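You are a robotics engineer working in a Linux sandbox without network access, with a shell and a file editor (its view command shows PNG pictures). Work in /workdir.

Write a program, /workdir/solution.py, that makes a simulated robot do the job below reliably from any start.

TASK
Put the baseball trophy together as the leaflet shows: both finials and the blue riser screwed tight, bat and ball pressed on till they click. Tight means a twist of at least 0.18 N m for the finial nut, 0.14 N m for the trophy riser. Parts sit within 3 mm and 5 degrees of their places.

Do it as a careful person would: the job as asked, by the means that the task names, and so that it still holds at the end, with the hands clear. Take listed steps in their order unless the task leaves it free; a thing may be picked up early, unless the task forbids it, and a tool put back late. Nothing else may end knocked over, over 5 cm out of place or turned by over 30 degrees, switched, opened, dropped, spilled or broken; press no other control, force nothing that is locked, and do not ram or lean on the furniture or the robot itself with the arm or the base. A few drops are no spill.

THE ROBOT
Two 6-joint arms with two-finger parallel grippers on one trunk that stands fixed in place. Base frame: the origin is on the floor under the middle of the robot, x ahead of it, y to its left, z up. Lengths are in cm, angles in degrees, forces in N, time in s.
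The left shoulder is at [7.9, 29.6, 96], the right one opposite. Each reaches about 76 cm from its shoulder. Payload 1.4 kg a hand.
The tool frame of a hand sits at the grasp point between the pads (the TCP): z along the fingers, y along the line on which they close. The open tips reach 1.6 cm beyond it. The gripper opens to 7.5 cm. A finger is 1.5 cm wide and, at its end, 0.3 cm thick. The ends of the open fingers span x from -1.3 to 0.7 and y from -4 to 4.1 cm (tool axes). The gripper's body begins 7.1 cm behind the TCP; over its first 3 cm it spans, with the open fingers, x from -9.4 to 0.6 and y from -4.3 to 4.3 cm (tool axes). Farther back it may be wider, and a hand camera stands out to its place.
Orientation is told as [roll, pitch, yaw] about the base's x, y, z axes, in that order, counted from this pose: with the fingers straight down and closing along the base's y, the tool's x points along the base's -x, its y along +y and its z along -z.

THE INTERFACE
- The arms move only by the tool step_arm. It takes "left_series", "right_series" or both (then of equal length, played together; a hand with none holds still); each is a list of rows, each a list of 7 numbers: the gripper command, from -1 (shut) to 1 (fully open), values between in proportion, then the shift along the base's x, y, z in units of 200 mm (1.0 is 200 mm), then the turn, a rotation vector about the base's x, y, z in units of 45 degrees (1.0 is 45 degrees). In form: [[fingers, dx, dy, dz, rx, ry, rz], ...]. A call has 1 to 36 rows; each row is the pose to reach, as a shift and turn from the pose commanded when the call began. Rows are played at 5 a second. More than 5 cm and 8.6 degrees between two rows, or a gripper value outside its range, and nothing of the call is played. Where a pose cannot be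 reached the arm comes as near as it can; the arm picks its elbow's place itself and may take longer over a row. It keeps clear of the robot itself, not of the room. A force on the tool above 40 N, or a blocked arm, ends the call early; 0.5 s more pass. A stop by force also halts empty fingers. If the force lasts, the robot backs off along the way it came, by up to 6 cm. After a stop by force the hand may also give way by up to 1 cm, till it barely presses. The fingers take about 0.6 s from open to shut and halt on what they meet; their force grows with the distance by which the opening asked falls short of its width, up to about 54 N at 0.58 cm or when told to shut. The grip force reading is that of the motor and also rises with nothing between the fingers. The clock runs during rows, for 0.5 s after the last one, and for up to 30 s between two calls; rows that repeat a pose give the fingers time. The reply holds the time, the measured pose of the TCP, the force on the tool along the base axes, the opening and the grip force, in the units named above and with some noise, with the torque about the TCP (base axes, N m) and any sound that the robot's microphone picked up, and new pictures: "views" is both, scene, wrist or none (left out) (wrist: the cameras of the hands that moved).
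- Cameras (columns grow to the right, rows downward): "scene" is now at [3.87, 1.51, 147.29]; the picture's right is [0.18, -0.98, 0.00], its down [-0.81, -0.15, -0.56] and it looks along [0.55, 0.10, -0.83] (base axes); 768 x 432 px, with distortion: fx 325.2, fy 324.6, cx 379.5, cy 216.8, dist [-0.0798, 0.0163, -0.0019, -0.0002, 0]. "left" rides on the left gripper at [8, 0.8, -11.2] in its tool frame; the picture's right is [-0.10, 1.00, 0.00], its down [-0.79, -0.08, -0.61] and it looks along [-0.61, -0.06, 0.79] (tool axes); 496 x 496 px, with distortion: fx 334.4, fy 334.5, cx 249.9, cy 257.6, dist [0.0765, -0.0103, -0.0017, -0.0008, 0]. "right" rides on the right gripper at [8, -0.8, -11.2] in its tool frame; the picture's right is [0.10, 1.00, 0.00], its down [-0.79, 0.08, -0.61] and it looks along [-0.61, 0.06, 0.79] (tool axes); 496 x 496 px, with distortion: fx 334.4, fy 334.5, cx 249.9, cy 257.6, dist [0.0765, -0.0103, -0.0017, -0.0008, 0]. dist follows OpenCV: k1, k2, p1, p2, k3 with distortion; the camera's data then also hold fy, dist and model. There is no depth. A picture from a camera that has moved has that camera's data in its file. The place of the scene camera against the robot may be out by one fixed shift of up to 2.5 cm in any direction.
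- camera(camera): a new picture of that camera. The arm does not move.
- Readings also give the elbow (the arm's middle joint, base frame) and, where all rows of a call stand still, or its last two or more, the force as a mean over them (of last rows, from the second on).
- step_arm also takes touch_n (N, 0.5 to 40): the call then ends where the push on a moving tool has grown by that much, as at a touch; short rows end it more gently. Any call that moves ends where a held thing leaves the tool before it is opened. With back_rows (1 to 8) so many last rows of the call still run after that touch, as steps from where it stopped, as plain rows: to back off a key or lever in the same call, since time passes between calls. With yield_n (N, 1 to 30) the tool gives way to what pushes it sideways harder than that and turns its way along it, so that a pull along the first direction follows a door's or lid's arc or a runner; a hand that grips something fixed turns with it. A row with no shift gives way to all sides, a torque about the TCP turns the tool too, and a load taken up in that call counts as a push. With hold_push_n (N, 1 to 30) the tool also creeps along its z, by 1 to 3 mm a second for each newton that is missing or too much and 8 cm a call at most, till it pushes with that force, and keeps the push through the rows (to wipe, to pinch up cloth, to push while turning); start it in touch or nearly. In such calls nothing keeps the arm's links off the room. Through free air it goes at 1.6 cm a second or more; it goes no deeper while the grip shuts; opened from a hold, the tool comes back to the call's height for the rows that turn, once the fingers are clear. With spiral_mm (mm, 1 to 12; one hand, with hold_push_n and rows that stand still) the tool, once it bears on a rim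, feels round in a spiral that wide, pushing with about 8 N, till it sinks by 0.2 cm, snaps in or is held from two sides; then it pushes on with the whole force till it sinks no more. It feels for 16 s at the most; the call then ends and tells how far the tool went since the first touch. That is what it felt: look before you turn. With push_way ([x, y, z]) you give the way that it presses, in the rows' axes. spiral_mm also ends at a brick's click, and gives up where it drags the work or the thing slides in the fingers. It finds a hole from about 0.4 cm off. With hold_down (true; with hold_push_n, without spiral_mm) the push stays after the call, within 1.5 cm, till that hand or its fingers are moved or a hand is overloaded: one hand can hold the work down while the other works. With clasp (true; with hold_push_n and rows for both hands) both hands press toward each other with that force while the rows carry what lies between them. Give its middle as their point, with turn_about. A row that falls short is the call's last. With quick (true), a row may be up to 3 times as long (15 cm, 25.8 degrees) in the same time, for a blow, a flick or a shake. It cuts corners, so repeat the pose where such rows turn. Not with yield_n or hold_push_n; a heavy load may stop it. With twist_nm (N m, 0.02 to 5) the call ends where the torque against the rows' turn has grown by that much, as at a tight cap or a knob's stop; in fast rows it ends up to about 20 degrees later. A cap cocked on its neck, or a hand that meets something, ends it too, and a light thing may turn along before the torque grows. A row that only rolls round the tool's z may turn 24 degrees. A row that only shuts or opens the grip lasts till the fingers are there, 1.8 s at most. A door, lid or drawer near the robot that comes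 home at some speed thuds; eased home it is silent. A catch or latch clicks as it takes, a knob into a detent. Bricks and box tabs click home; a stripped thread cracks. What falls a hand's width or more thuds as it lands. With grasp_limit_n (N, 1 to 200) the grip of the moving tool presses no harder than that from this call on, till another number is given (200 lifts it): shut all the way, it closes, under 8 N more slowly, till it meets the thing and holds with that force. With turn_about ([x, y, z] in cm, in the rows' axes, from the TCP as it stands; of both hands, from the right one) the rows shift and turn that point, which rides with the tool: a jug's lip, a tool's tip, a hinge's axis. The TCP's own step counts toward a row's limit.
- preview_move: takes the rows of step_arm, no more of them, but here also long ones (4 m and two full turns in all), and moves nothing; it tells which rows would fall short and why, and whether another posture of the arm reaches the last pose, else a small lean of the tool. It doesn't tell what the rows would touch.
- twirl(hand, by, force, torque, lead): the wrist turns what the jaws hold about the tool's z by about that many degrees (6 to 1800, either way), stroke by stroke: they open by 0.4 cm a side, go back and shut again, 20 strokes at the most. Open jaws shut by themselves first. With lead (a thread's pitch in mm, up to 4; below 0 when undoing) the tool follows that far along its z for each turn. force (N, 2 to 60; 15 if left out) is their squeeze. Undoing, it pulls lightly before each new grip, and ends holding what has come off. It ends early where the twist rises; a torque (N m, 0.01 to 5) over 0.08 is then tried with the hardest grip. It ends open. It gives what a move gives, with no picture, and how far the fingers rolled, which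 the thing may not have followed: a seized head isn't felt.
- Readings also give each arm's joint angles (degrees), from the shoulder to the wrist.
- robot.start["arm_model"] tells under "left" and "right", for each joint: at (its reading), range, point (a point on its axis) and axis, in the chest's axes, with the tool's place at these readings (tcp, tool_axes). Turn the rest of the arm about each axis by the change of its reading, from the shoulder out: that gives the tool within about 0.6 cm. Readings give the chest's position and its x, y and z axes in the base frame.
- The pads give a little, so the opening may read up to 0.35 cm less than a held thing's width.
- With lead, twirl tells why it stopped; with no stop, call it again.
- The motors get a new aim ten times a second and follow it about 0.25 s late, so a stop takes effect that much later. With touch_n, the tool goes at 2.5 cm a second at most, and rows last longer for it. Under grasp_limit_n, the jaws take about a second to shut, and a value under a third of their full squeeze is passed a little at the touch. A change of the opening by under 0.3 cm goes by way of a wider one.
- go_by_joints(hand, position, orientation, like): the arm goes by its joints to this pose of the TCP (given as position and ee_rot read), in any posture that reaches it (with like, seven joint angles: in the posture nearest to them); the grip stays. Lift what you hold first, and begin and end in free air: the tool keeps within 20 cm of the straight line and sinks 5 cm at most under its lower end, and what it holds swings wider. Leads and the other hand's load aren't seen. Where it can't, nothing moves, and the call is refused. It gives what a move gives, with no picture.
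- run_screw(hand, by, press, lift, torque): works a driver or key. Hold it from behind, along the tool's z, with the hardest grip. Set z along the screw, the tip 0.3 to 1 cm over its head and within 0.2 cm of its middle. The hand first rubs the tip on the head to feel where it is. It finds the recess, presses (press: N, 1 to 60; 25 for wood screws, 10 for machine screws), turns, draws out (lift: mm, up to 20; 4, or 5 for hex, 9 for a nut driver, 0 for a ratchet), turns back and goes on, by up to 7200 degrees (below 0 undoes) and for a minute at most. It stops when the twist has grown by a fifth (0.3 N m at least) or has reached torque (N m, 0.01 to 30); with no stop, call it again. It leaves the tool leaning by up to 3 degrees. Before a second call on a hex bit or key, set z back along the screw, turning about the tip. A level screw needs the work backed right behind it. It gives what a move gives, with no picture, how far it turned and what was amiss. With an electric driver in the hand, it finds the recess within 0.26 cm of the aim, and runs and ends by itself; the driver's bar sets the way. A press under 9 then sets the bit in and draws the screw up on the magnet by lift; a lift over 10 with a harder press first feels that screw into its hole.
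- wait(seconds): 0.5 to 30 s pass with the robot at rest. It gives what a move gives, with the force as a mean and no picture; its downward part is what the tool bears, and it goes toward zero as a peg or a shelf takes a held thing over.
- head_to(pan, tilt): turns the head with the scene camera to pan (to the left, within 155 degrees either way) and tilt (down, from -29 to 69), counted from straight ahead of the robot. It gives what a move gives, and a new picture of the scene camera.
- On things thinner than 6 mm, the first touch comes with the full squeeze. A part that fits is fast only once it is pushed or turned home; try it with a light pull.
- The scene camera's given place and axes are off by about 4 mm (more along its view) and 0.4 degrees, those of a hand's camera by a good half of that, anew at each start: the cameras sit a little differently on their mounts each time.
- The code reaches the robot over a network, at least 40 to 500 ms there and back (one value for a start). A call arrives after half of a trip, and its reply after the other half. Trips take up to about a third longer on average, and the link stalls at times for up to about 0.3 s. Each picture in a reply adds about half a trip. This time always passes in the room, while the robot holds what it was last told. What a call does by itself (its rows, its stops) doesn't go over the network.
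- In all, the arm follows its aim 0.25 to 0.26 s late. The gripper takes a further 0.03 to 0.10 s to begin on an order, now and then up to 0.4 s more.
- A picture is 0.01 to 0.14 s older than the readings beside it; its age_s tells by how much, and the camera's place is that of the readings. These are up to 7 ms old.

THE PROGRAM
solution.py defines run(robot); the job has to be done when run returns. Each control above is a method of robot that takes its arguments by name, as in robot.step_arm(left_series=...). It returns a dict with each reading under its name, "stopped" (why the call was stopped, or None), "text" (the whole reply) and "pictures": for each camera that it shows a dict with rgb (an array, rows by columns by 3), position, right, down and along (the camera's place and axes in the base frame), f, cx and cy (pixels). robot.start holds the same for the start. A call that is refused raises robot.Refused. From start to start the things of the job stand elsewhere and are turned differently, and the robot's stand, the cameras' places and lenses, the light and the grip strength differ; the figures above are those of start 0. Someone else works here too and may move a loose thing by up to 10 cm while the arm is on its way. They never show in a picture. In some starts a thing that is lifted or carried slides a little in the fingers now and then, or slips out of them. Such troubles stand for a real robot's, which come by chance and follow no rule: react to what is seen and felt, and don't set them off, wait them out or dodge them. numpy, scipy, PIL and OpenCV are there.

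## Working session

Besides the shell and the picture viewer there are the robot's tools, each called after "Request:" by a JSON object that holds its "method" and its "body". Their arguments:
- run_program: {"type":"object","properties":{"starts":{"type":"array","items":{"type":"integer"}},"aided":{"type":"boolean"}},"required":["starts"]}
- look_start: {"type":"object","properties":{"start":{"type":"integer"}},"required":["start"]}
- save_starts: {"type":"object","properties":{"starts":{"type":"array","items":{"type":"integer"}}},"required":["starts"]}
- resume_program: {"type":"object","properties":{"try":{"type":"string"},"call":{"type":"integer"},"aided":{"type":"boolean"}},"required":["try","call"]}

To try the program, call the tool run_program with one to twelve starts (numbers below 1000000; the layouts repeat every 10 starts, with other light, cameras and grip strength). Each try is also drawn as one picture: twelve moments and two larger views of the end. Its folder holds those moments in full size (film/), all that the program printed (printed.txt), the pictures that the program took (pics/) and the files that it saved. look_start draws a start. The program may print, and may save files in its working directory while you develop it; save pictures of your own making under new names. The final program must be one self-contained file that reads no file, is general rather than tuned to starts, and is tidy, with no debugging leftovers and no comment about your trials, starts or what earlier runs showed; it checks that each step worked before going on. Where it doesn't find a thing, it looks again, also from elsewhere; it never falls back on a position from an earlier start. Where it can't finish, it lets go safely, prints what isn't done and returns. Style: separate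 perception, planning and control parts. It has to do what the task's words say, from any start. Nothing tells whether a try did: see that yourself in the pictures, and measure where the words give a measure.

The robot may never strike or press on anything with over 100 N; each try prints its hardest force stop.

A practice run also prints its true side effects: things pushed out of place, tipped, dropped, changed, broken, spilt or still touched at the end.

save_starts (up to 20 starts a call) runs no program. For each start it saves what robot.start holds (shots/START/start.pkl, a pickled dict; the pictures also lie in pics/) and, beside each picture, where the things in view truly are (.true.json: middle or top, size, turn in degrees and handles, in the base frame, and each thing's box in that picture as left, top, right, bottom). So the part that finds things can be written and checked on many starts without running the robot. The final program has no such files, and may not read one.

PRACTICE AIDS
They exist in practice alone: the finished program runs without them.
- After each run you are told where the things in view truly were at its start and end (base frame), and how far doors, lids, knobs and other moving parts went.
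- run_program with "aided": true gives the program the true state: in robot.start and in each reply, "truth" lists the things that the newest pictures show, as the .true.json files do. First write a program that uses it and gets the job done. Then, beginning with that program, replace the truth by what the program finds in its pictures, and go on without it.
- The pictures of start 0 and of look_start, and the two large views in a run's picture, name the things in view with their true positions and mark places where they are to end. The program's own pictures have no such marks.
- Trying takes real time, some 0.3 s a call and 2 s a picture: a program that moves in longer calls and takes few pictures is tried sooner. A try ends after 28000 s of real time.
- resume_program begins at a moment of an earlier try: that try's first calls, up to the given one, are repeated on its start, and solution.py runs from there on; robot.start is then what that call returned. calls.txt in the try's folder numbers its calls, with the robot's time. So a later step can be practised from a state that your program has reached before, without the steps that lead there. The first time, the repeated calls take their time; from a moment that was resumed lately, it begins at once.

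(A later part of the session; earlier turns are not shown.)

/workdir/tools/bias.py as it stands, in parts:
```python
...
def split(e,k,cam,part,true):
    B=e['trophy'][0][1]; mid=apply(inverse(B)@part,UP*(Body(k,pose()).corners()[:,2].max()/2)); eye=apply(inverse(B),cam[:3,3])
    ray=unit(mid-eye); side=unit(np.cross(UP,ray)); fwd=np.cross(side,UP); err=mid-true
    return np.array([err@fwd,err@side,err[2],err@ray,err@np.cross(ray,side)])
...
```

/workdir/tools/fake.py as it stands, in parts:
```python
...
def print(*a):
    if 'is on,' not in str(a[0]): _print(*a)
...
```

```bash
cd /workdir && cat tools/trace.py && ls runs/025_start50 && grep -n -B25 -A12 "no place for the riser" runs/025_start50/trace.txt | cut -c1-220
```

```text
# ---- test harness: watchdog and trace
import os, pickle, sys, threading, time, traceback
np.set_printoptions(precision=2, suppress=True, linewidth=220)
_LIMIT, _MOST_TROUBLES = 3000, 8
_T0 = time.time()
_timer = threading.Timer(_LIMIT + 400, lambda: os._exit(3)); _timer.daemon = True; _timer.start()
_S = dict(calls=0, truth={}, job=None, troubles=0, fit=None, pic=None)
_LOG, _CALLS = [], []
_KIND = {'trophy base': 'base', 'trophy column': 'column', 'marble slab': 'slab', 'little bat': 'bat', 'finial nut': 'finial', 'trophy riser': 'riser', 'trophy ball': 'ball'}
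_F = open('trace.txt', 'w')
class _Stop(BaseException): pass
def _t(*a):
    job = _S['job']
    print(f"{_S['calls']:4d} {job.link.reply['clock'] if job else 0:6.1f}", *a, file=_F, flush=True)
_call = Link.call
def _traced_call(self, control, **k):
    if time.time() - _T0 > _LIMIT: raise _Stop('time')
    r = _call(self, control, **k); _S['calls'] += 1
    new = control == 'head_to' or k.get('views', 'none') != 'none'
    if new:
        _S['pic'] = _S['calls']; _S['truth'] = [t for t in r.get('truth') or [] if t['name'] in _KIND]
    side = 'left' if 'left_series' in k else 'right'
    _CALLS.append((_S['calls'], control, {a: b for a, b in k.items()}, {a: b for a, b in r.items() if a not in ('pictures', 'arm_model')}))
    if r['stopped'] or 'heard' in r['text'] or 'out of reach' in r['text']:
        _t('   !', r['stopped'] or '', ' '.join(l for l in r['text'].splitlines() if 'heard' in l or 'out of reach' in l)[:200], 'F', r[side + '_force'], 'M', r[side + '_moment'])
    return r
Link.call = _traced_call
def _true(kind, near):
    c = [t for t in _S['truth'] if _KIND[t['name']] == kind]
    return min(c, key=lambda t: np.linalg.norm(np.array(t['centre']) - near)) if c else None
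def _err(b):
    t = _true(b.kind, b.middle())
    return '?' if t is None else f"{np.array(t['centre'][:2]) - b.middle()[:2]}" + (f" tilt {t['tilt']}" if t.get('tilt', 0) > 3 else '')
_fit = fit
def fit(views, bodies, unknowns, *a, **k):
    s = _fit(views, bodies, unknowns, *a, **k); _S.setdefault('sup', []).append(round(mean_support(s), 2)); return s
def _wrap(cls, name, after=None, before=None):
    f = getattr(cls, name)
    def g(s, *a, **k):
        if before: _t(before(s, *a))
        if cls is World: _S['sup'] = []
        t0 = time.process_time(); r = None
        try: r = f(s, *a, **k)
        except Trouble as e:
            if cls is World: _t(f'   {name} FAILED', _S['sup'])
            raise
        finally:
            if cls is World and a and isinstance(a[0], View):
                held = [x for x in a[1:2] if isinstance(x, Body)]
                if name == 'measure_grip' and r is not None: a[1].pose = a[0].tool() @ r
                _LOG.append(dict(pic=_S['pic'], what=name, side=a[0].source[0], pose=a[0].pose.copy(), mount=a[0].mount, opening=a[0].opening, truth=_S['truth'], part=[(b.kind, b.pose.copy()) for b in held],
                                 trophy=[(b.kind, b.pose.copy()) for b in ([s.base] + [m[0] for m in s.mounted] if s.base else [])], loose=[(b.kind, b.pose.copy()) for b in s.loose], state=s.calibration.state.copy()))
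        if after:
            try: _t(after(s, r, *a), *([f'[{time.process_time() - t0:.1f}s]'] if time.process_time() - t0 > 2 else []))
            except Exception as e: _t('trace error', name, repr(e))
        return r
    setattr(cls, name, g)
def _g(grip): return f'{grip[:3, 3]} axis {grip[:3, 2]}'
_wrap(World, 'take_in', lambda s, r, v, w: f"  stock table {s.table():.2f} base {s.base.position[:2]} {heading(s.base.pose[:, 0]):.0f} e{_err(s.trophy()[0])} {_S['sup']} " + ' '.join(f"{b.kind[:3]}{'' if b.upright() else 'LYING'}{b.position[:2].round()}e{_err(b)}" for b in s.loose) + (' MISSING' if len(s.loose) < len(w) else ''))
_wrap(World, 'measure_grip', lambda s, r, v, p, g: f"   grip {_g(r)} moved {difference(r, g)[:3]} {angle_between(r[:3, 2], g[:3, 2]):.1f} {_S['sup']}")
_wrap(World, 'sight', lambda s, r, v, *a: f"   sight {_S['sup']} base e{_err(s.trophy()[0])} table {s.table():.2f} off {s.calibration.offsets(v.source[0])}")
_wrap(World, 'locate', lambda s, r, v, p: f"   locate {p.kind} {p.position} e{_err(p)} {_S['sup']}")
_wrap(World, 'gap_under', lambda s, r, v, p, seat: f"   gap {r if r is None else round(r, 2)} {_S['sup']} true {(_true(p.kind, p.middle()) or {}).get('foot_top_z', [99])[0] - 74 - seat[2]:.1f} tilt {(_true(p.kind, p.middle()) or {}).get('tilt')}")
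_wrap(Planner, 'station', lambda s, r: f'station {r}')
_wrap(Hand, 'take', lambda s, r, h: f"  taken width {s.arm.width()} grip {_g(s.grip)}", lambda s, h: f"TAKE {s.side} {h.part.kind} {h.part.position[:2]} lean {h.lean} ease {h.ease:.1f} spread {h.grip.spread}")
_wrap(Hand, 'put_down', lambda s, r, p: f"  put {s.world.loose[-1].position}", lambda s, p: 'PUT DOWN')
_wrap(Hand, 'slide', lambda s, r, p: f"  slid to {p.hold.part.position}", lambda s, p: f'SLIDE {p.hold.part.kind} by {p.shift}')
_wrap(Hand, 'mount', None, lambda s, st: f'MOUNT {st.kind}')
_wrap(Hand, 'screw', None, lambda s, st: f'SCREW {st.kind}')
_wrap(Hand, 'calibrate', None, lambda s, *a: f'CALIBRATE {s.side}')
def _true_miss(s, seat):
    b = _true('base', np.zeros(3)); p = _true(s.hold.part.kind, s.arm.tool()[:3, 3])
    if b is None or p is None: return ''
    yaw = heading(s.world.base.pose[:, 0]); yaw += wrapped(b['yaw'] - yaw, 180)
    return f"true {(np.array(p['centre']) - [*b['centre'][:2], 74]) @ turn(UP * yaw) - seat[:3, 3] - UP * Body(s.hold.part.kind, pose()).middle()[2]} tilt {p.get('tilt')}"
_wrap(Hand, '_miss', lambda s, r, seen, seat: f"  miss {(seen @ s.grip)[:3, 3] - seat[:3, 3]} {r[2]:.1f} {_true_miss(s, seat)}")
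_wrap(Hand, '_press', lambda s, r, *a: f"  pressed {s.arm.link.clicked} F {s.arm.reading('force')}")
_wrap(Hand, '_enter', lambda s, r, *a: '  entered')
_wrap(Hand, '_line_up', lambda s, r, *a: '  lined up')
_wrap(Hand, 'press_again', None, lambda s: 'PRESS AGAIN')
_wrap(Hand, '_grip_nut', lambda s, r, st, f: f"   nut {f} width {s.arm.width()} at {apply(s.arm.tool(), PAD)} M {s.arm.reading('moment')}")
_wrap(Hand, '_find_nut', lambda s, r, st: f"  seat {r[0]}")
_wrap(Hand, '_tighten', lambda s, r, *a: f"  tighten {r} {np.array([c[3][s.side + '_moment'][2] for c in _CALLS[_S['mark']:]])}", lambda s, *a: _S.update(mark=len(_CALLS)) or '  tighten')
_wrap(Arm, 'settle', lambda s, r, goal, *a: f'   settled {difference(s.tool(), goal)}')
_act = Job.act
def _traced_act(self):
    try: _act(self)
    except Trouble as e:
        _t('TROUBLE', e); _S['troubles'] += 1
        if _S['troubles'] >= _MOST_TROUBLES: raise _Stop('troubles')
        raise
    except Exception:
        _t(traceback.format_exc()); raise
Job.act = _traced_act
_HOOKS = []
def run(robot):
    job = _S['job'] = Job(robot)
    for h in _HOOKS: h(job)
    try: job.run()
    except _Stop as e: print('harness stop:', e)
    finally:
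        _t('END done', job.done, f'real {time.time() - _T0:.0f} cpu {time.process_time():.0f}')
        pickle.dump(dict(log=_LOG, calls=_CALLS), open('log.pkl', 'wb'))
calls.txt
film
film.png
log.pkl
pics
printed.txt
solution.py
trace.txt
270- 331  790.7    nut 13 width 2.5 at [43.72 17.3  87.92] M [-0.04, 0.06, -0.02]
271- 332  797.4    ! stopped in row 16 (left hand): the torque grew by the amount asked; the commanded pose is now the measured one  F [0.0, 0.6, 0.1] M [0.0, -0.13, 0.01]
272- 334  799.3    sight [0.79] base e[ 0.46 -0.22] table 73.98 off [-0.15 -0.38  0.57  0.84 -0.11 -2.1 ]
273- 334  799.3    gap 0.18 [0.65, 0.65] true -0.0 tilt 0
274- 334  799.3   seat [43.86 17.2  86.74]
275- 334  799.3   tighten
276- 339  808.4    nut 45 width 2.49 at [43.71 17.13 87.98] M [-0.23, -0.05, 0.07]
277- 350  821.9   tighten True [ 0.06  0.05  0.1   0.06  0.07  0.23  0.25  0.28  0.29  0.32  0.33  0.32  0.4   0.43  0.01 -0.01]
278- 350  821.9   tighten
279- 355  829.4    nut 45 width 2.48 at [43.73 17.09 88.  ] M [-0.33, -0.13, 0.12]
280- 359  834.3   tighten True [0.08 0.05 0.06 0.03 0.12 0.3  0.47 0.03 0.05]
281- 363  839.0    sight [0.71, 0.71, 0.72, 0.72, 0.39, 0.13, 0.1, 0.71, 0.71, 0.38, 0.17, 0.14] base e[ 0.45 -0.21] table 73.98 off [-0.2  -0.38  0.57  0.84 -0.16 -2.  ] [3.4s]
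282- 363  839.0    gap 0.16 [0.66, 0.66] true -0.0 tilt 0
283- 365  848.8   stock table 73.98 base [43.95 23.01] 89 e[ 0.45 -0.21] [0.81, 0.82] ris[ 70. -11.]e[-0.21 -0.41] bal[41.  8.]e[ 0.36 -0.26]
284- 365  848.8 CALIBRATE right
285- 367  856.7    sight [0.82] base e[ 0.32 -0.58] table 74.01 off [ 1.54  0.08  0.17 -1.02  1.17  2.26]
286- 369  861.1    sight [0.89] base e[ 0.31 -0.59] table 74.00 off [ 1.59 -0.02  0.11 -0.84  1.37  2.37]
287- 371  866.7    sight [0.86] base e[ 0.28 -0.73] table 74.01 off [ 1.62  0.08  0.17 -1.08  1.35  2.48]
288- 371  866.7 TAKE right riser [ 70.31 -11.09] lean 49 ease 4.0 spread 6.3
289- 373  874.4    locate riser [ 70.06 -10.04  73.52] e[ 0.04 -1.46] [0.76]
290- 376  879.2    locate riser [ 69.99 -10.    73.57] e[ 0.11 -1.5 ] [0.61, 0.16, 0.22, 0.22, 0.61]
291- 377  881.9    settled [-0.07  0.11  0.02 -0.28  0.27 -0.2 ]
292- 378  884.1   taken width 3.51 grip [ 0.69 -0.    1.73] axis [-0.75 -0.   -0.66]
293- 380  886.4    grip [ 0.71 -0.07  1.72] axis [-0.77  0.01 -0.64] moved [ 0.03 -0.07 -0.01] 1.4 [0.59]
294- 380  886.4 PUT DOWN
295: 380  886.4 TROUBLE there is no place for the riser
296- 380  886.4 PUT DOWN
297- 382  891.6    grip [ 0.75 -0.11  1.72] axis [-0.78  0.01 -0.63] moved [ 0.04 -0.04  0.01] 0.8 [0.65]
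298- 386  898.5   put [44.   -2.   74.01]
299- 388  906.7   stock table 74.01 base [44.12 23.53] 90 e[ 0.28 -0.73] [0.82, 0.82] ris[45. -2.]e[-0.34 -0.87] bal[41.  9.]e[ 0.17 -0.84]
300- 388  906.7 TAKE left riser [44.64 -2.13] lean 16 ease 5.3 spread 6.3
301- 390  915.7    locate riser [44.65 -2.61 74.32] e[-0.35 -0.39] [0.89]
302- 392  919.1    locate riser [44.39 -2.87 74.3 ] e[-0.09 -0.13] [0.81]
303- 393  921.5    settled [-0.12  0.06 -0.08  0.08  0.18 -0.1 ]
304- 394  923.8   taken width 3.48 grip [-0.03 -0.    1.94] axis [-0.27  0.   -0.96]
305- 396  926.2    grip [-0.08  0.07  1.88] axis [-0.26  0.01 -0.96] moved [-0.05  0.07 -0.06] 0.5 [0.77]
306- 396  926.2 MOUNT riser
307- 398  932.9    grip [-0.06  0.04  1.85] axis [-0.25  0.01 -0.97] moved [ 0.02 -0.03 -0.03] 0.8 [0.79]
```

```bash
cd /workdir && grep -n -B14 -A6 "cannot reach" runs/025_start54/trace.txt | cut -c1-220
```

```text
36-  51  137.6    sight [0.87] base e[ 0.64 -0.46] table 74.32 off [-1.1  -0.61  0.83  0.98 -3.19  0.4 ]
37-  51  137.6   miss [-0.05  0.09  1.28] 0.4 true [-0.07  0.07  1.19] tilt 1
38-  51  137.6   lined up
39-  52  139.8    !  heard: snap F [-0.3, 0.3, 4.5] M [0.01, 0.08, -0.04]
40-  53  140.5    grip [2.81 0.24 5.37] axis [-0.54  0.   -0.84] moved [ 0.08  0.   -0.06] 0.8 [0.86]
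41-  53  140.5    sight [0.89] base e[ 0.62 -0.44] table 74.33 off [-1.07 -0.62  0.82  0.96 -3.18  0.4 ]
42-  53  140.5   miss [-0.02  0.02  0.04] 0.4 true [ 0.    0.   -0.01] tilt 0
43-  53  140.5   pressed True F [-0.1, 1.0, 5.0]
44-  53  140.5   entered
45-  57  145.2    sight [0.9] base e[ 0.61 -0.42] table 74.34 off [-1.05 -0.62  0.88  0.93 -3.18  0.43]
46-  57  145.2    gap 0.03 [0.87, 0.87] true 0.0 tilt 0
47-  59  152.9   stock table 74.34 base [ 34.19 -13.98] 46 e[ 0.61 -0.42] [0.85, 0.85, 0.99, 0.99] sla[74.  2.]e[ 0.83 -0.5 ] col[49. 14.]e[ 0.65 -0.41] col[56. 15.]e[ 0.73 -0.36] bal[ 40. -24.]e[ 0.78 -0.53] ris[ 41. -3
48-  59  152.9 TAKE right column [49.35 14.11] lean 32 ease 3.6 spread 6.2
49-  62  165.0    locate column [49.47 14.37 75.2 ] e[ 0.53 -0.67] [0.92]
50:  62  165.0 TROUBLE the right hand cannot reach there
51-  65  176.6   stock table 74.34 base [ 34.19 -13.98] 46 e[ 0.61 -0.42] [0.85, 0.86, 0.99, 0.99] sla[74.  2.]e[ 0.83 -0.5 ] col[49. 14.]e[ 0.63 -0.19] col[56. 15.]e[ 0.71 -0.37] bal[ 40. -24.]e[ 0.75 -0.51] ris[ 41. -3
52-  65  176.6 TAKE right column [49.37 13.89] lean 32 ease 2.7 spread 6.2
53-  68  188.3    locate column [49.39 14.43 75.18] e[ 0.61 -0.73] [0.9]
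54:  68  188.3 TROUBLE the right hand cannot reach there
55-  69  190.7    !  right hand out of reach, approached as far as the arm can: row 8 (row 8: the arm can't take that pose from this posture; short by 1.1 cm and 0.0 degrees) F [1.3, 0.2, -1.8] M [0.09, -0.06, 0.08]
56-  73  202.0   stock table 74.34 base [ 34.19 -13.98] 46 e[ 0.61 -0.42] [0.85, 0.85, 0.99, 0.99] sla[74.  2.]e[ 0.83 -0.5 ] col[49. 14.]e[ 0.65 -0.42] col[56. 15.]e[ 0.73 -0.36] bal[ 40. -24.]e[ 0.76 -0.75] ris[ 41. -3
57-  73  202.0 TAKE right column [49.35 14.12] lean 32 ease 1.6 spread 6.2
58-  76  214.2    locate column [49.3  14.43 75.07] e[ 0.7  -0.73] [0.9]
59-  79  218.8    locate column [49.4  14.46 75.26] e[ 0.6  -0.76] [0.87]
60-  82  225.8    settled [-0.09  0.05  0.07  0.05  0.02  0.17]
```

```bash
cd /workdir && for s in 51 55; do echo == $s; grep -n -B16 -A14 "slipped" runs/025_start$s/trace.txt | cut -c1-200 | head -48; done
```

```text
== 51
141- 151  359.1    sight [0.76] base e[2.12 0.46] table 74.65 off [ 0.02 -0.25 -0.31  5.93  1.67 -2.09]
142- 151  359.1    gap 0.03 [0.69, 0.69] true 0.0 tilt 0
143- 153  365.4   stock table 74.65 base [ 38.98 -28.26] 46 e[2.12 0.46] [0.83, 0.83, 0.97, 0.97] sla[58. 14.]e[2.23 0.2 ] bal[ 59. -33.]e[2.05 0.28] fin[ 54. -23.]e[2.   0.06] fin[ 48. -37.]e[1.81 0.
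144- 153  365.4 CALIBRATE left
145- 156  376.6    sight [0.19, 0.93] base e[1.94 0.8 ] table 74.63 off [ 2.33 -0.76 -0.13 -0.79 -1.33  0.35]
146- 158  381.0    sight [0.92] base e[1.92 0.95] table 74.64 off [ 2.25 -0.65 -0.09 -0.88 -1.77  0.07]
147- 160  387.0    sight [0.9] base e[1.83 1.31] table 74.71 off [ 2.21 -0.66 -0.19 -1.23 -2.02 -0.72]
148- 160  387.0 TAKE left slab [57.77 13.7 ] lean 24 ease 4.7 spread 3.4
149- 162  392.8    locate slab [59.79 11.23 74.57] e[0.21 2.67] [0.24, 0.87, 0.46, 0.45, 0.87, 0.37]
150- 165  398.7    locate slab [59.87 11.17 74.67] e[0.13 2.73] [0.95]
151- 168  407.1    settled [-0.26  0.07 -0.03 -0.06 -0.02 -0.04]
152- 169  408.9   taken width 0.48 grip [ 0.56 -0.    3.07] axis [-0.41  0.01 -0.91]
153- 172  412.9    grip [ 0.52 -0.01  3.06] axis [-0.41 -0.   -0.91] moved [-0.04 -0.01 -0.01] 0.5 [0.95]
154- 172  412.9 PUT DOWN
155- 173  415.1    !  left hand out of reach, approached as far as the arm can: row 5 (row 5: the arm can't take that pose from this posture; short by 1.9 cm and 1.0 degrees) heard: thud F [2.3, -0.1,
156- 174  416.0    ! stopped in row 1 (left hand): the held thing left the tool; the commanded pose is now the measured one  F [2.3, -0.3, -0.6] M [0.02, 0.07, 0.01]
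157: 174  416.0 TROUBLE the slab slipped out of the fingers
158- 180  428.4   stock table 74.71 base [ 39.27 -29.11] 44 e[1.83 1.31] [0.83, 0.83, 0.98, 0.96] sla[62. 12.]e[1.72 1.01] fin[ 75. -23.]e[-19.15   0.12] bal[ 59. -34.]e[1.67 1.  ] fin[ 49. -38.]e[1.4
159- 180  428.4 TAKE left slab [62.08 11.99] lean 32 ease 4.4 spread 3.4
160- 182  437.6    locate slab [63.57 10.15 74.49] e[0.23 2.85] [0.35, 0.92]
161- 185  442.9    locate slab [63.73  9.94 74.63] e[0.07 3.06] [0.94]
162- 188  451.3    settled [ 0.21 -0.01  0.03 -0.31 -0.64 -0.16]
163- 189  453.1   taken width 0.49 grip [ 1.25 -0.    2.79] axis [-0.54  0.   -0.84]
164- 192  457.1    grip [ 1.28 -0.    2.77] axis [-0.54 -0.01 -0.84] moved [ 0.03 -0.   -0.02] 1.0 [0.92]
165- 192  457.1 PUT DOWN
166- 194  461.7    grip [1.26 0.01 2.78] axis [-0.54 -0.01 -0.84] moved [-0.02  0.01  0.01] 0.1 [0.92]
167- 199  470.2   put [46.   -6.   74.71]
168- 201  478.9   stock table 74.71 base [ 39.27 -29.11] 44 e[1.83 1.31] [0.84, 0.84, 0.66, 0.65, 0.7, 0.7, 0.66, 0.65, 0.99, 0.99] sla[45. -4.]e[1.68 0.85] bal[ 59. -34.]e[1.66 1.01] fin[ 54. -23.]e[
169- 201  478.9 TAKE right slab [45.12 -4.35] lean 16 ease 4.3 spread 3.4
170- 203  488.8    locate slab [45.76 -4.64 75.04] e[1.04 1.14] [0.89]
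171- 206  493.9    locate slab [45.63 -4.33 74.99] e[1.17 0.83] [0.92]
== 55
120- 129  318.8    grip [1.66 0.1  5.6 ] axis [-0.38  0.01 -0.92] moved [-0.01  0.01  0.02] 0.1 [0.79]
121- 129  318.8    sight [0.76] base e[-0.4   0.36] table 73.91 off [-0.02 -0.14  0.44 -1.36  2.18 -0.11]
122- 129  318.8   miss [-0.05  0.09  0.11] 0.1 true [-0.    0.08  0.  ] tilt 1
123- 133  324.5    sight [0.81] base e[-0.39  0.36] table 73.91 off [-0.03 -0.12  0.45 -1.3   2.17 -0.11]
124- 133  324.5    gap 0.06 [0.88, 0.88] true 0.0 tilt 0
125- 135  332.2   stock table 73.91 base [ 36.49 -15.16] 43 e[-0.39  0.36] [0.83, 0.82, 0.95, 0.95] sla[61. 19.]e[-0.51  0.17] fin[ 51. -20.]e[-0.53  0.45] bal[ 47. -29.]e[-0.47  0.41] fin[ 45. -40.]e
126- 135  332.2 CALIBRATE left
127- 137  341.0    sight [0.24, 0.74, 0.75, 0.74, 0.15] base e[-0.41  0.36] table 73.93 off [ 0.31  0.06 -0.1  -2.31 -0.85  1.75]
128- 139  346.2    sight [0.83] base e[-0.43  0.41] table 73.94 off [ 0.22 -0.01  0.2  -2.23 -0.67  1.7 ]
129- 141  352.1    sight [0.85] base e[-0.47  0.5 ] table 73.90 off [ 0.19  0.04 -0.   -2.21 -0.87  1.43]
130- 141  352.1 TAKE left slab [60.81 18.93] lean 24 ease 4.9 spread 3.4
131- 143  358.3    locate slab [61.12 18.22 73.64] e[-0.82  0.88] [0.86, 0.86, 0.53, 0.86, 0.5, 0.51]
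132- 146  363.7    locate slab [61.12 18.16 73.68] e[-0.82  0.94] [0.82, 0.82, 0.82, 0.7, 0.5, 0.49]
133- 147  367.2    settled [-0.04 -0.01  0.13  0.22 -0.12  0.28]
134- 148  369.0   taken width 0.48 grip [ 0.87 -0.    3.13] axis [-0.41  0.01 -0.91]
135- 150  371.9    ! stopped in row 3 (left hand): the held thing left the tool; the commanded pose is now the measured one  F [3.3, -0.5, -0.6] M [0.0, 0.02, -0.01]
136: 150  371.9 TROUBLE the slab slipped out of the fingers
137- 155  383.9   stock table 73.90 base [ 36.57 -15.3 ] 42 e[-0.47  0.5 ] [0.83, 0.83, 0.95, 0.95] sla[60. 19.]e[-0.61  0.3 ] fin[ 51. -20.]e[-0.62  0.3 ] bal[ 47. -29.]e[-0.56  0.53] fin[ 45. -40.]e
138- 155  383.9 TAKE left slab [59.81 19.1 ] lean 24 ease 4.9 spread 3.4
139- 157  392.6    locate slab [60.05 18.72 73.67] e[-0.85  0.68] [0.86, 0.86, 0.51, 0.5, 0.5, 0.5]
140- 159  396.6    locate slab [60.   18.51 73.65] e[-0.8   0.89] [0.83, 0.83, 0.52, 0.52, 0.53, 0.52]
141- 161  402.4    settled [-0.01  0.01  0.16 -0.02 -0.01  0.06]
142- 162  404.4   taken width 0.5 grip [ 0.94 -0.    3.1 ] axis [-0.41  0.   -0.91]
143- 165  408.5    grip [0.86 0.   3.15] axis [-0.42 -0.   -0.91] moved [-0.08  0.    0.05] 0.4 [0.89]
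144- 165  408.5 PUT DOWN
145- 167  413.5    grip [0.91 0.01 3.12] axis [-0.42  0.   -0.91] moved [ 0.05  0.01 -0.03] 0.1 [0.84]
146- 171  420.7   put [40.   8.  73.9]
147- 173  429.0   stock table 73.90 base [ 36.57 -15.3 ] 42 e[-0.47  0.5 ] [0.83, 0.83, 0.98, 0.98] sla[40.  9.]e[-0.48  0.23] fin[ 51. -20.]e[-0.62  0.56] bal[ 46. -29.]e[-0.28  0.46] fin[ 45. -40.]e
148- 173  429.0 TAKE right slab [39.58  8.77] lean 16 ease 4.3 spread 3.4
149- 175  438.7    locate slab [39.86  8.57 74.26] e[-0.76  0.43] [0.86, 0.85, 0.86, 0.56, 0.58, 0.51]
150- 177  443.1    locate slab [39.62  8.78 74.25] e[-0.52  0.22] [0.86, 0.86, 0.61, 0.6, 0.59, 0.61]
```

```bash
cd /workdir && for s in 50 51 52 53 54 55 56 57 58 59; do echo == $s; grep "tighten True\|tighten False" runs/025_start$s/trace.txt | cut -c14-150; done
```

```text
== 50
 tighten True [0.07 0.07 0.06 0.02 0.04 0.24 0.25 0.31 0.33 0.39 0.36 0.01 0.04]
 tighten True [ 0.09  0.09  0.03  0.02  0.1   0.3   0.38  0.42  0.07 -0.01]
 tighten True [ 0.06  0.05  0.1   0.06  0.07  0.23  0.25  0.28  0.29  0.32  0.33  0.32  0.4   0.43  0.01 -0.01]
 tighten True [0.08 0.05 0.06 0.03 0.12 0.3  0.47 0.03 0.05]
 tighten True [0.06 0.07 0.09 0.02 0.04 0.32 0.32 0.11 0.02]
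 tighten True [0.02 0.03 0.03 0.03 0.14 0.29 0.27 0.41 0.17 0.03]
== 51
 tighten True [ 0.02  0.08  0.01  0.1   0.1   0.29  0.32  0.34  0.37  0.4  -0.01  0.05]
 tighten True [ 0.07  0.07  0.06 -0.03  0.07  0.23  0.37  0.41  0.02 -0.01]
 tighten True [0.02 0.07 0.07 0.08 0.01 0.2  0.27 0.26 0.32 0.37 0.39 0.02 0.03]
 tighten True [0.03 0.08 0.02 0.09 0.09 0.32 0.37 0.42 0.05 0.05]
 tighten True [ 0.05  0.03  0.02  0.07  0.07  0.26  0.26  0.31  0.3   0.04 -0.01]
 tighten True [0.06 0.05 0.08 0.08 0.1  0.3  0.3  0.31 0.43 0.66 0.06 0.  ]
== 52
 tighten True [ 0.05  0.07  0.05  0.05  0.06  0.3   0.29  0.3   0.33  0.34  0.37 -0.02  0.04]
 tighten True [ 0.06  0.07  0.04  0.08  0.01  0.32  0.38  0.4  -0.01  0.04]
 tighten True [0.07 0.06 0.09 0.04 0.08 0.16 0.27 0.31 0.35 0.37 0.05 0.02]
 tighten True [0.04 0.06 0.06 0.07 0.11 0.36 0.39 0.08 0.02]
 tighten True [0.06 0.07 0.08 0.06 0.07 0.26 0.33 0.32 0.05 0.03]
 tighten True [0.04 0.08 0.07 0.06 0.12 0.32 0.3  0.31 0.47 0.08 0.03]
== 53
 tighten True [0.07 0.03 0.07 0.05 0.11 0.22 0.31 0.32 0.34 0.4  0.05 0.02]
 tighten True [ 0.03  0.05  0.07  0.07  0.1   0.32  0.4   0.43  0.04 -0.01]
 tighten True [0.04 0.06 0.07 0.04 0.1  0.23 0.28 0.26 0.34 0.35 0.04 0.03]
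 tighten True [0.06 0.05 0.07 0.05 0.08 0.23 0.34 0.38 0.03 0.  ]
 tighten True [0.03 0.04 0.08 0.08 0.12 0.27 0.28 0.26 0.27 0.33 0.32 0.12 0.  ]
 tighten True [0.05 0.06 0.06 0.06 0.17 0.24 0.39 0.61 0.08 0.03]
== 54
 tighten True [0.03 0.02 0.08 0.04 0.11 0.24 0.26 0.28 0.28 0.33 0.38 0.08 0.03]
 tighten True [ 0.03  0.05 -0.01  0.06  0.09  0.23  0.37  0.41 -0.01  0.  ]
 tighten True [0.06 0.03 0.05 0.03 0.08 0.23 0.26 0.27 0.27 0.28 0.36 0.36 0.06 0.05]
 tighten True [0.06 0.04 0.05 0.05 0.06 0.25 0.38 0.44 0.02 0.05]
 tighten True [ 0.04  0.03  0.07  0.08  0.11  0.19  0.2   0.24  0.28  0.28  0.29  0.31  0.29  0.3   0.46  0.1  -0.01]
 tighten True [0.07 0.06 0.04 0.03 0.14 0.37 0.57 0.1  0.02]
== 55
 tighten True [ 0.02  0.07  0.04  0.05  0.04  0.3   0.33  0.41  0.37 -0.02  0.05]
 tighten True [0.08 0.06 0.04 0.07 0.08 0.32 0.4  0.45 0.03 0.01]
 tighten True [0.05 0.06 0.04 0.06 0.05 0.3  0.31 0.33 0.37 0.39 0.07 0.06]
 tighten True [0.07 0.03 0.07 0.07 0.07 0.28 0.39 0.42 0.03 0.06]
 tighten True [0.07 0.07 0.05 0.09 0.07 0.27 0.31 0.31 0.3  0.27 0.33 0.48 0.04 0.04]
 tighten True [0.05 0.04 0.08 0.08 0.12 0.32 0.65 0.21 0.04]
== 56
 tighten True [0.05 0.05 0.04 0.09 0.04 0.25 0.28 0.34 0.33 0.36 0.37 0.05 0.  ]
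 tighten True [0.05 0.09 0.08 0.06 0.04 0.3  0.41 0.43 0.06 0.07]
 tighten True [0.08 0.   0.07 0.06 0.06 0.27 0.26 0.31 0.32 0.33 0.36 0.05 0.03]
 tighten True [0.04 0.08 0.02 0.03 0.07 0.22 0.36 0.41 0.02 0.05]
 tighten True [0.04 0.08 0.05 0.06 0.06 0.27 0.28 0.34 0.34 0.09 0.02]
 tighten True [0.08 0.08 0.08 0.04 0.05 0.32 0.6  0.09 0.03]
== 57
 tighten True [0.06 0.06 0.05 0.06 0.05 0.23 0.23 0.27 0.29 0.34 0.31 0.35 0.05 0.04]
 tighten True [0.05 0.03 0.06 0.05 0.03 0.28 0.36 0.36 0.01 0.03]
 tighten True [ 0.04  0.06  0.05  0.08  0.09  0.2   0.27  0.24  0.28  0.3   0.32  0.37  0.36  0.01 -0.05]
 tighten True [ 0.06  0.06  0.05  0.06  0.08  0.3   0.38  0.41  0.   -0.02]
 tighten True [0.09 0.02 0.06 0.07 0.08 0.28 0.24 0.3  0.32 0.08 0.03]
 tighten True [0.03 0.07 0.08 0.06 0.1  0.31 0.3  0.32 0.33 0.12 0.  ]
== 58
 tighten True [0.05 0.02 0.03 0.05 0.1  0.26 0.28 0.3  0.34 0.34 0.01 0.01]
 tighten True [0.04 0.06 0.05 0.02 0.03 0.24 0.39 0.35 0.04 0.01]
 tighten True [ 0.06  0.05  0.04  0.05  0.11  0.21  0.28  0.25  0.3   0.35  0.35 -0.04  0.02]
 tighten True [0.04 0.06 0.02 0.06 0.03 0.27 0.37 0.42 0.05 0.06]
 tighten True [0.03 0.06 0.03 0.05 0.13 0.31 0.29 0.04 0.01]
 tighten True [0.04 0.02 0.1  0.06 0.09 0.29 0.29 0.3  0.54 0.07 0.03]
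== 59
 tighten True [ 0.07  0.04 -0.01  0.05  0.07  0.2   0.25  0.31  0.31  0.    0.02]
 tighten True [ 0.05  0.06  0.03  0.04  0.05  0.28  0.32  0.35  0.39 -0.03  0.01]
 tighten True [ 0.07  0.07  0.05  0.05  0.08  0.29  0.29  0.3   0.37  0.39 -0.01  0.02]
 tighten True [0.07 0.06 0.04 0.05 0.08 0.28 0.36 0.39 0.03 0.  ]
 tighten True [0.06 0.07 0.04 0.07 0.04 0.24 0.29 0.32 0.29 0.3  0.48 0.09 0.06]
 tighten True [0.03 0.07 0.06 0.04 0.04 0.33 0.6  0.14 0.05]
```

```bash
cd /workdir && grep -l "crack" runs/*/trace.txt; python3 -m pyflakes --version 2>&1 | head -1; python3 -m pylint --version 2>&1 | head -1; python3 tools/build.py; awk 'length>120 {n++} length>125 {print FILENAME":"FNR": "length} END {print n" over 120"}' src/*.py; cat tools/build.py; python3 - <<'E'
import ast,re,collections
s=open('/workdir/solution.py').read()
t=ast.parse(s)
names=collections.Counter(re.findall(r'[A-Za-z_]\w*',s))
for n in ast.walk(t):
    if isinstance(n,(ast.FunctionDef,ast.ClassDef)) and names[n.name]<2: print('unused def',n.name)
    if isinstance(n,ast.Name) and isinstance(n.ctx,ast.Store) and names[n.id]<2: print('unused name',n.id)
    if isinstance(n,ast.Attribute) and isinstance(n.ctx,ast.Store) and names[n.attr]<2: print('unused attr',n.attr)
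    if isinstance(n,ast.alias) and names[(n.asname or n.name).split('.')[-1]]<2: print('unused import',n.name)
for f in ast.walk(t):
    if isinstance(f,ast.FunctionDef):
        loads={n.id for n in ast.walk(f) if isinstance(n,ast.Name) and isinstance(n.ctx,ast.Load)}
        for a in f.args.args:
            if a.arg not in loads and a.arg!='self': print('unused arg',f.name,a.arg)
        for n in ast.walk(f):
            if isinstance(n,ast.Name) and isinstance(n.ctx,ast.Store) and n.id not in loads and n.id!='_': print('unused local',f.name,n.id)
E
```

```text
python3.13: No module named pyflakes
python3.13: No module named pylint
2349 lines
src/a_geometry.py:304: 126
src/c_survey.py:141: 126
src/c_survey.py:408: 133
src/c_survey.py:565: 126
src/d_planning.py:213: 129
src/d_planning.py:271: 128
src/f_hand.py:283: 132
src/g_job.py:62: 132
src/g_job.py:118: 133
src/g_job.py:176: 132
27 over 120
import glob,sys
fs=sorted(glob.glob('/workdir/src/[a-z]_*.py'))+['/workdir/'+a for a in sys.argv[1:]]
s=''.join(open(f).read() for f in fs)
compile(s,'solution.py','exec'); open('/workdir/solution.py','w').write(s); print(len(s.split('\n')),'lines')
```

```bash
cd /workdir && awk 'length>120 {print FILENAME":"FNR": "$0}' src/*.py; cat tools/fake.py | head -80
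```

```text
src/a_geometry.py:160:         """Degrees left to the nearest end of a joint, with the elbow kept bent; below zero the pose can't be reached."""
src/a_geometry.py:304:             sets.append(edge_set(self.middle + [x, 0, self.half[2]] + radius * out, np.cross(UP, out), out, HOLE, False, 1.0))
src/b_perception.py:295:     slopes = np.stack([sample(ndimage.gaussian_filter(view.light, 2.0, order), pixels) for order in ((0, 1), (1, 0))], -1)
src/c_survey.py:110:         """Lays the body where it suits the colours round a box best. Returns the area that it explains, and how well."""
src/c_survey.py:141:         """For each coloured thing in the picture, the parts that it may be and how well they suit. Kinds in lying may lie."""
src/c_survey.py:339:                 yield shifted(believed, survey.view.on_plane([survey.view.project(middle) + shift], middle[2])[0] - middle)
src/c_survey.py:408:             best = {kind: self._worth(view, [reading for reading in thing if reading[1].kind == kind], known) for kind in set(kinds)}
src/c_survey.py:426:             return [kind for kind in kinds for _ in range(wanted.count(kind) - sum(part.kind == kind for part in parts))]
src/c_survey.py:506:             support = mean_support(fit([view], trophy, [camera, *self._with_play(on_slab)], reaches, carried + self.loose))
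src/c_survey.py:524:         """Moves a part along the table to where its edges are borne out best, up to so many pixels. Returns how well."""
src/c_survey.py:565:             best = max(best, (support, float(part.position[2] - self.base.position[2] - seat[2])), key=lambda entry: entry[0])
src/d_planning.py:103:         return 2.5 * np.sqrt(room) + 0.15 * min(margin, 12) - 0.012 * abs(KINEMATICS[side].joints(tools[0])[5]) - failures
src/d_planning.py:213:                 poses = [lying_pose(hold.part.kind, spot, kinematics.bearing(spot) + 180 + off) for off in (0, 25, -25, 50, -50)]
src/d_planning.py:271:         return swept, [part for part in parts if part.clearance(swept).min() < 1.6 or part.clearance(under + shift).min() < 3.2]
src/d_planning.py:298:         """The best way to drag the base or the slab by one of the shifts, or by a good part of it. None if there is none."""
src/d_planning.py:319:                 cost = 3 * len(blockers) + 6 * (share < 1) + 3 * (1 - share) + (hold.side != worker) - hold.ease + 0.3 * rank
src/d_planning.py:341:         for z in np.linspace(tool[2, 3], height, 2 + int((height - tool[2, 3]) / 2.2))[1:] if height > tool[2, 3] else ():
src/e_control.py:134:         down -= np.linspace(1, 0, len(down))[:, None] * way * np.maximum([0.8, 1.4, 1.4, 1.3, 1.1, 1.1] - abs(travel), 0)
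src/f_hand.py:240:             if arm.link.clicked or not arm.follow([q] * 2, push=[-UP * (force - 2), -UP * force], touching=True, still=2):
src/f_hand.py:245:         """Puts the held part on its peg, rod or stud and lets it go. If it slips out, it may have dropped on by itself."""
src/f_hand.py:283:         poses = [flat_pose(foot - UP * sink * (k + 1) / len(angles), angle) @ pose(-foot) @ start for k, angle in enumerate(angles)]
src/f_hand.py:315:         """Turns the nut slowly in a hard grip. Tells whether it bore the twist that makes it tight, with some to spare."""
src/f_hand.py:341:         self.arm.follow(path, push=-UP * push * np.sin(np.pi * share)[:, None], touching=True, twist_nm=0.15, quick=True)
src/g_job.py:62:         looks += [(side, (x, y * SIDES[side])) for side in (self.worker, other) for x, y in ((42, 60), (62, 40), (62, 8), (38, 20))]
src/g_job.py:116:         neighbours = [other for other in self.world.loose if other is not part and part.clearance(other.corners()).min() < 7]
src/g_job.py:118:             self.hand(min(SIDES, key=lambda side: KINEMATICS[side].distance(part.position))).look_round(part.middle(), self.wanted())
src/g_job.py:176:             if self.done == len(LEAFLET) or troubles == self.MOST_TROUBLES_IN_A_ROW or self.link.reply["clock"] > self.MOST_SECONDS:
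"""dry run of the job's logic on a kinematic robot with true perception"""
exec(open('/workdir/tools/dev.py').read())
import os
L=int(sys.argv[1]); VERB=len(sys.argv)>2
PIC={s%10:sorted(glob.glob(f'/workdir/runs/021_start{s}/pics/*scene.png'))[-1] for s in (20,21,22,23,25,26,27,28)}
PIC[9]='/workdir/shots/9/pics/000_scene.png'; PIC[4]='/workdir/shots/24/pics/000_scene.png'
for f in glob.glob('/workdir/tools/parked/*.png'): PIC[int(os.path.basename(f)[0])]=f
T=true_bodies(L); T=[b for k,b in enumerate(T) if not any(o.kind==b.kind and np.linalg.norm(o.position-b.position)<1 for o in T[:k])]; BASE=[b for b in T if b.kind=='base'][0]
_p=json.load(open(PIC[L][:-4]+'.json')); _p['rgb']=cv2.imread(PIC[L])[...,::-1].copy(); v=View(_p); cal=Calibration(74.); W0=World(cal); cal.place(v,'scene'); W0.take_in(v,[st.kind for st in LEAFLET])
v.pose=shifted(v.pose,BASE.position-W0.trophy()[0].position); GROUND=Ground(Survey(v,74.),[BASE]+[b for b in T if b is not BASE]); EYE=v.pose[:3,3]
MOUNTED=[]
class Fake:
    class Refused(Exception): pass
    def __init__(s):
        st=pickle.load(open(f'/workdir/shots/{L}/start.pkl','rb')); s.clock=0; s.q={}; s.cmd={}; s.w={}; s.held={}; s.turned=0; s.calls=0; s.pics=0; s.worst=(9,'')
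        for side in SIDES:
            t=pose(st[side+'_position'],Rotation.from_euler('xyz',st[side+'_ee_rot'],degrees=True).as_matrix()@FINGERS_DOWN)
            s.q[side]=KINEMATICS[side].joints(t); s.cmd[side]=t; s.w[side]=7.5; s.held[side]=None
        s.start=s.reply()
    def tool(s,side): return KINEMATICS[side].forward(s.q[side])
    def reply(s,stopped=None,text=''):
        r=dict(clock=s.clock,stopped=stopped,text=text,pictures={k:None for k in ('left','right','scene')})
        for side in SIDES:
            t=s.tool(side); r[side+'_position']=list(t[:3,3]); r[side+'_ee_rot']=list(Rotation.from_matrix(t[:3,:3]@FINGERS_DOWN).as_euler('xyz',degrees=True))
            r[side+'_grip_width']=s.w[side]; r[side+'_moment']=[0,0,max(0,s.turned-2400)*.016 if s.held[side] else 0]; r[side+'_joint angles']=list(np.insert(s.q[side],2,0))
        return r
    def head_to(s,pan,tilt): s.clock+=2; s.pics+=1; return s.reply()
    def step_arm(s,left_series=None,right_series=None,**o):
        side='left' if left_series else 'right'; rows=np.array(left_series or right_series); K=KINEMATICS[side]; c0=s.cmd[side]; s.calls+=1
        assert 1<=len(rows)<=36; prev=np.zeros(7); text=''; stopped=None; s.clock+=1.0+.2*len(rows); s.pics+=o.get('views','none')!='none'
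        if 'spiral_mm' in o:
            b,g=s.held[side]; base_z=(inverse(BASE.pose)@b.pose)[2,3]; st=LEAFLET[len(MOUNTED)]
            d=min(8.3,base_z-st.seat[2]-(.65 if st.twist else 0)); s.cmd[side]=shifted(s.tool(side),-UP*d); s.q[side]=K.joints(s.cmd[side]); b.pose=s.tool(side)@g; s.clock+=10
            return s.reply()
        for r in rows:
            k=3 if o.get('quick') else 1
            if np.linalg.norm(r[1:4]-prev[1:4])*20>5*k or np.linalg.norm(turn_of(turn(r[4:]*45)@turn(prev[4:]*45).T))>8.6*k: raise s.Refused('row too long')
            prev=r; c=nudged(c0,np.r_[r[1:4]*20,r[4:]*45]); q=K.joints(c)
            if q is None or K.margin(c)<0: text='out of reach'; print('   !! out of reach',side,c[:3,3],q); break
            s.cmd[side]=c; p=Arm.play(q); old=s.tool(side); s.q[side]=np.clip(s.q[side],q-p,q+p); t=s.tool(side); want=(r[0]+1)*3.75
            if s.held[side] and want>s.w[side]+.2:
                b,g=s.held[side]; s.held[side]=None
                if b is not BASE and b not in MOUNTED:
                    st=LEAFLET[len(MOUNTED)]; loc=inverse(BASE.pose)@b.pose
                    if np.linalg.norm(loc[:3,3]-st.seat)<2.5: b.pose=BASE.pose@flat_pose(st.seat,heading(loc[:,0])); MOUNTED.append(b); s.turned=0
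                    else:
                        if abs(b.position[2]-74)>.7: print('   !! dropped',b.kind,b.position)
                        b.pose=flat_pose([*b.position[:2],74],heading(b.pose[:,0]))
            if not s.held[side]:
                s.w[side]=want
                if want<.1:
                    pad=apply(t,PAD); b=min(T,key=lambda b:b.clearance(pad[None])[0]+.01*np.linalg.norm(b.middle()-pad))
                    if b.clearance(pad[None])[0]<.3:
                        s.held[side]=(b,inverse(t)@b.pose); s.w[side]=GRIPS[b.kind].width
                        if b.kind=='slab' and np.linalg.norm((pad-b.position)[:2])>4: s.w[side]=5.1
            else:
                b,g=s.held[side]
                if b in MOUNTED:
                    s.turned-=difference(t,old)[5]
                    if s.turned>2400 and 'twist_nm' in o: stopped='twist'; break
                elif b is BASE or s.w[side]==5.1: b.pose=shifted(b.pose,difference(t,old)[:3]*[1,1,0])
                else:
                    b.pose=t@g; st=LEAFLET[len(MOUNTED)]; loc=inverse(BASE.pose)@b.pose
                    if np.linalg.norm(loc[:3,3]-st.seat)<.5 and b.kind in('bat','ball'): text='heard: snap'
                    if np.linalg.norm(loc[:3,3]-st.seat)<1.5 and b.kind in('bat','ball'): s.n=getattr(s,'n',0)+1
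            pts=apply(t,hand_points(s.w[side])); hb=s.held[side][0] if s.held[side] else None
            for b in T:
                if b is not hb:
                    d=b.clearance(pts).min()
                    if d<.05 and not(b.kind=='riser' and b in MOUNTED and hb is None) and np.linalg.norm((apply(t,PAD)-b.position)[:2])>1: s.hits.add((b.kind,len(MOUNTED),hb.kind if hb else None))
                    if hb is not None and hb not in MOUNTED and b is not BASE and b not in MOUNTED and min(b.clearance(hb.corners()).min(),hb.clearance(b.corners()).min())<.05: s.hits.add((b.kind,len(MOUNTED),'by '+hb.kind))
            if pts[:,2].min()<73.8: s.hits.add(('table',len(MOUNTED),hb.kind if hb else None))
            if on_grid(GROUND.tall,pts).min()==0: s.hits.add(('tall',len(MOUNTED)))
            if on_grid(GROUND.low,pts[pts[:,2]<79]).min(initial=1)==0: s.hits.add(('low',len(MOUNTED)))
        return s.reply(stopped,text)
R=Fake(); R.hits=set()
class FV:
    def __init__(s,p,tool=None,opening=None): s.t=tool; s.mount=tool
View=FV; Calibration.place=lambda *a:None
def take_in(W,view,wanted):
```

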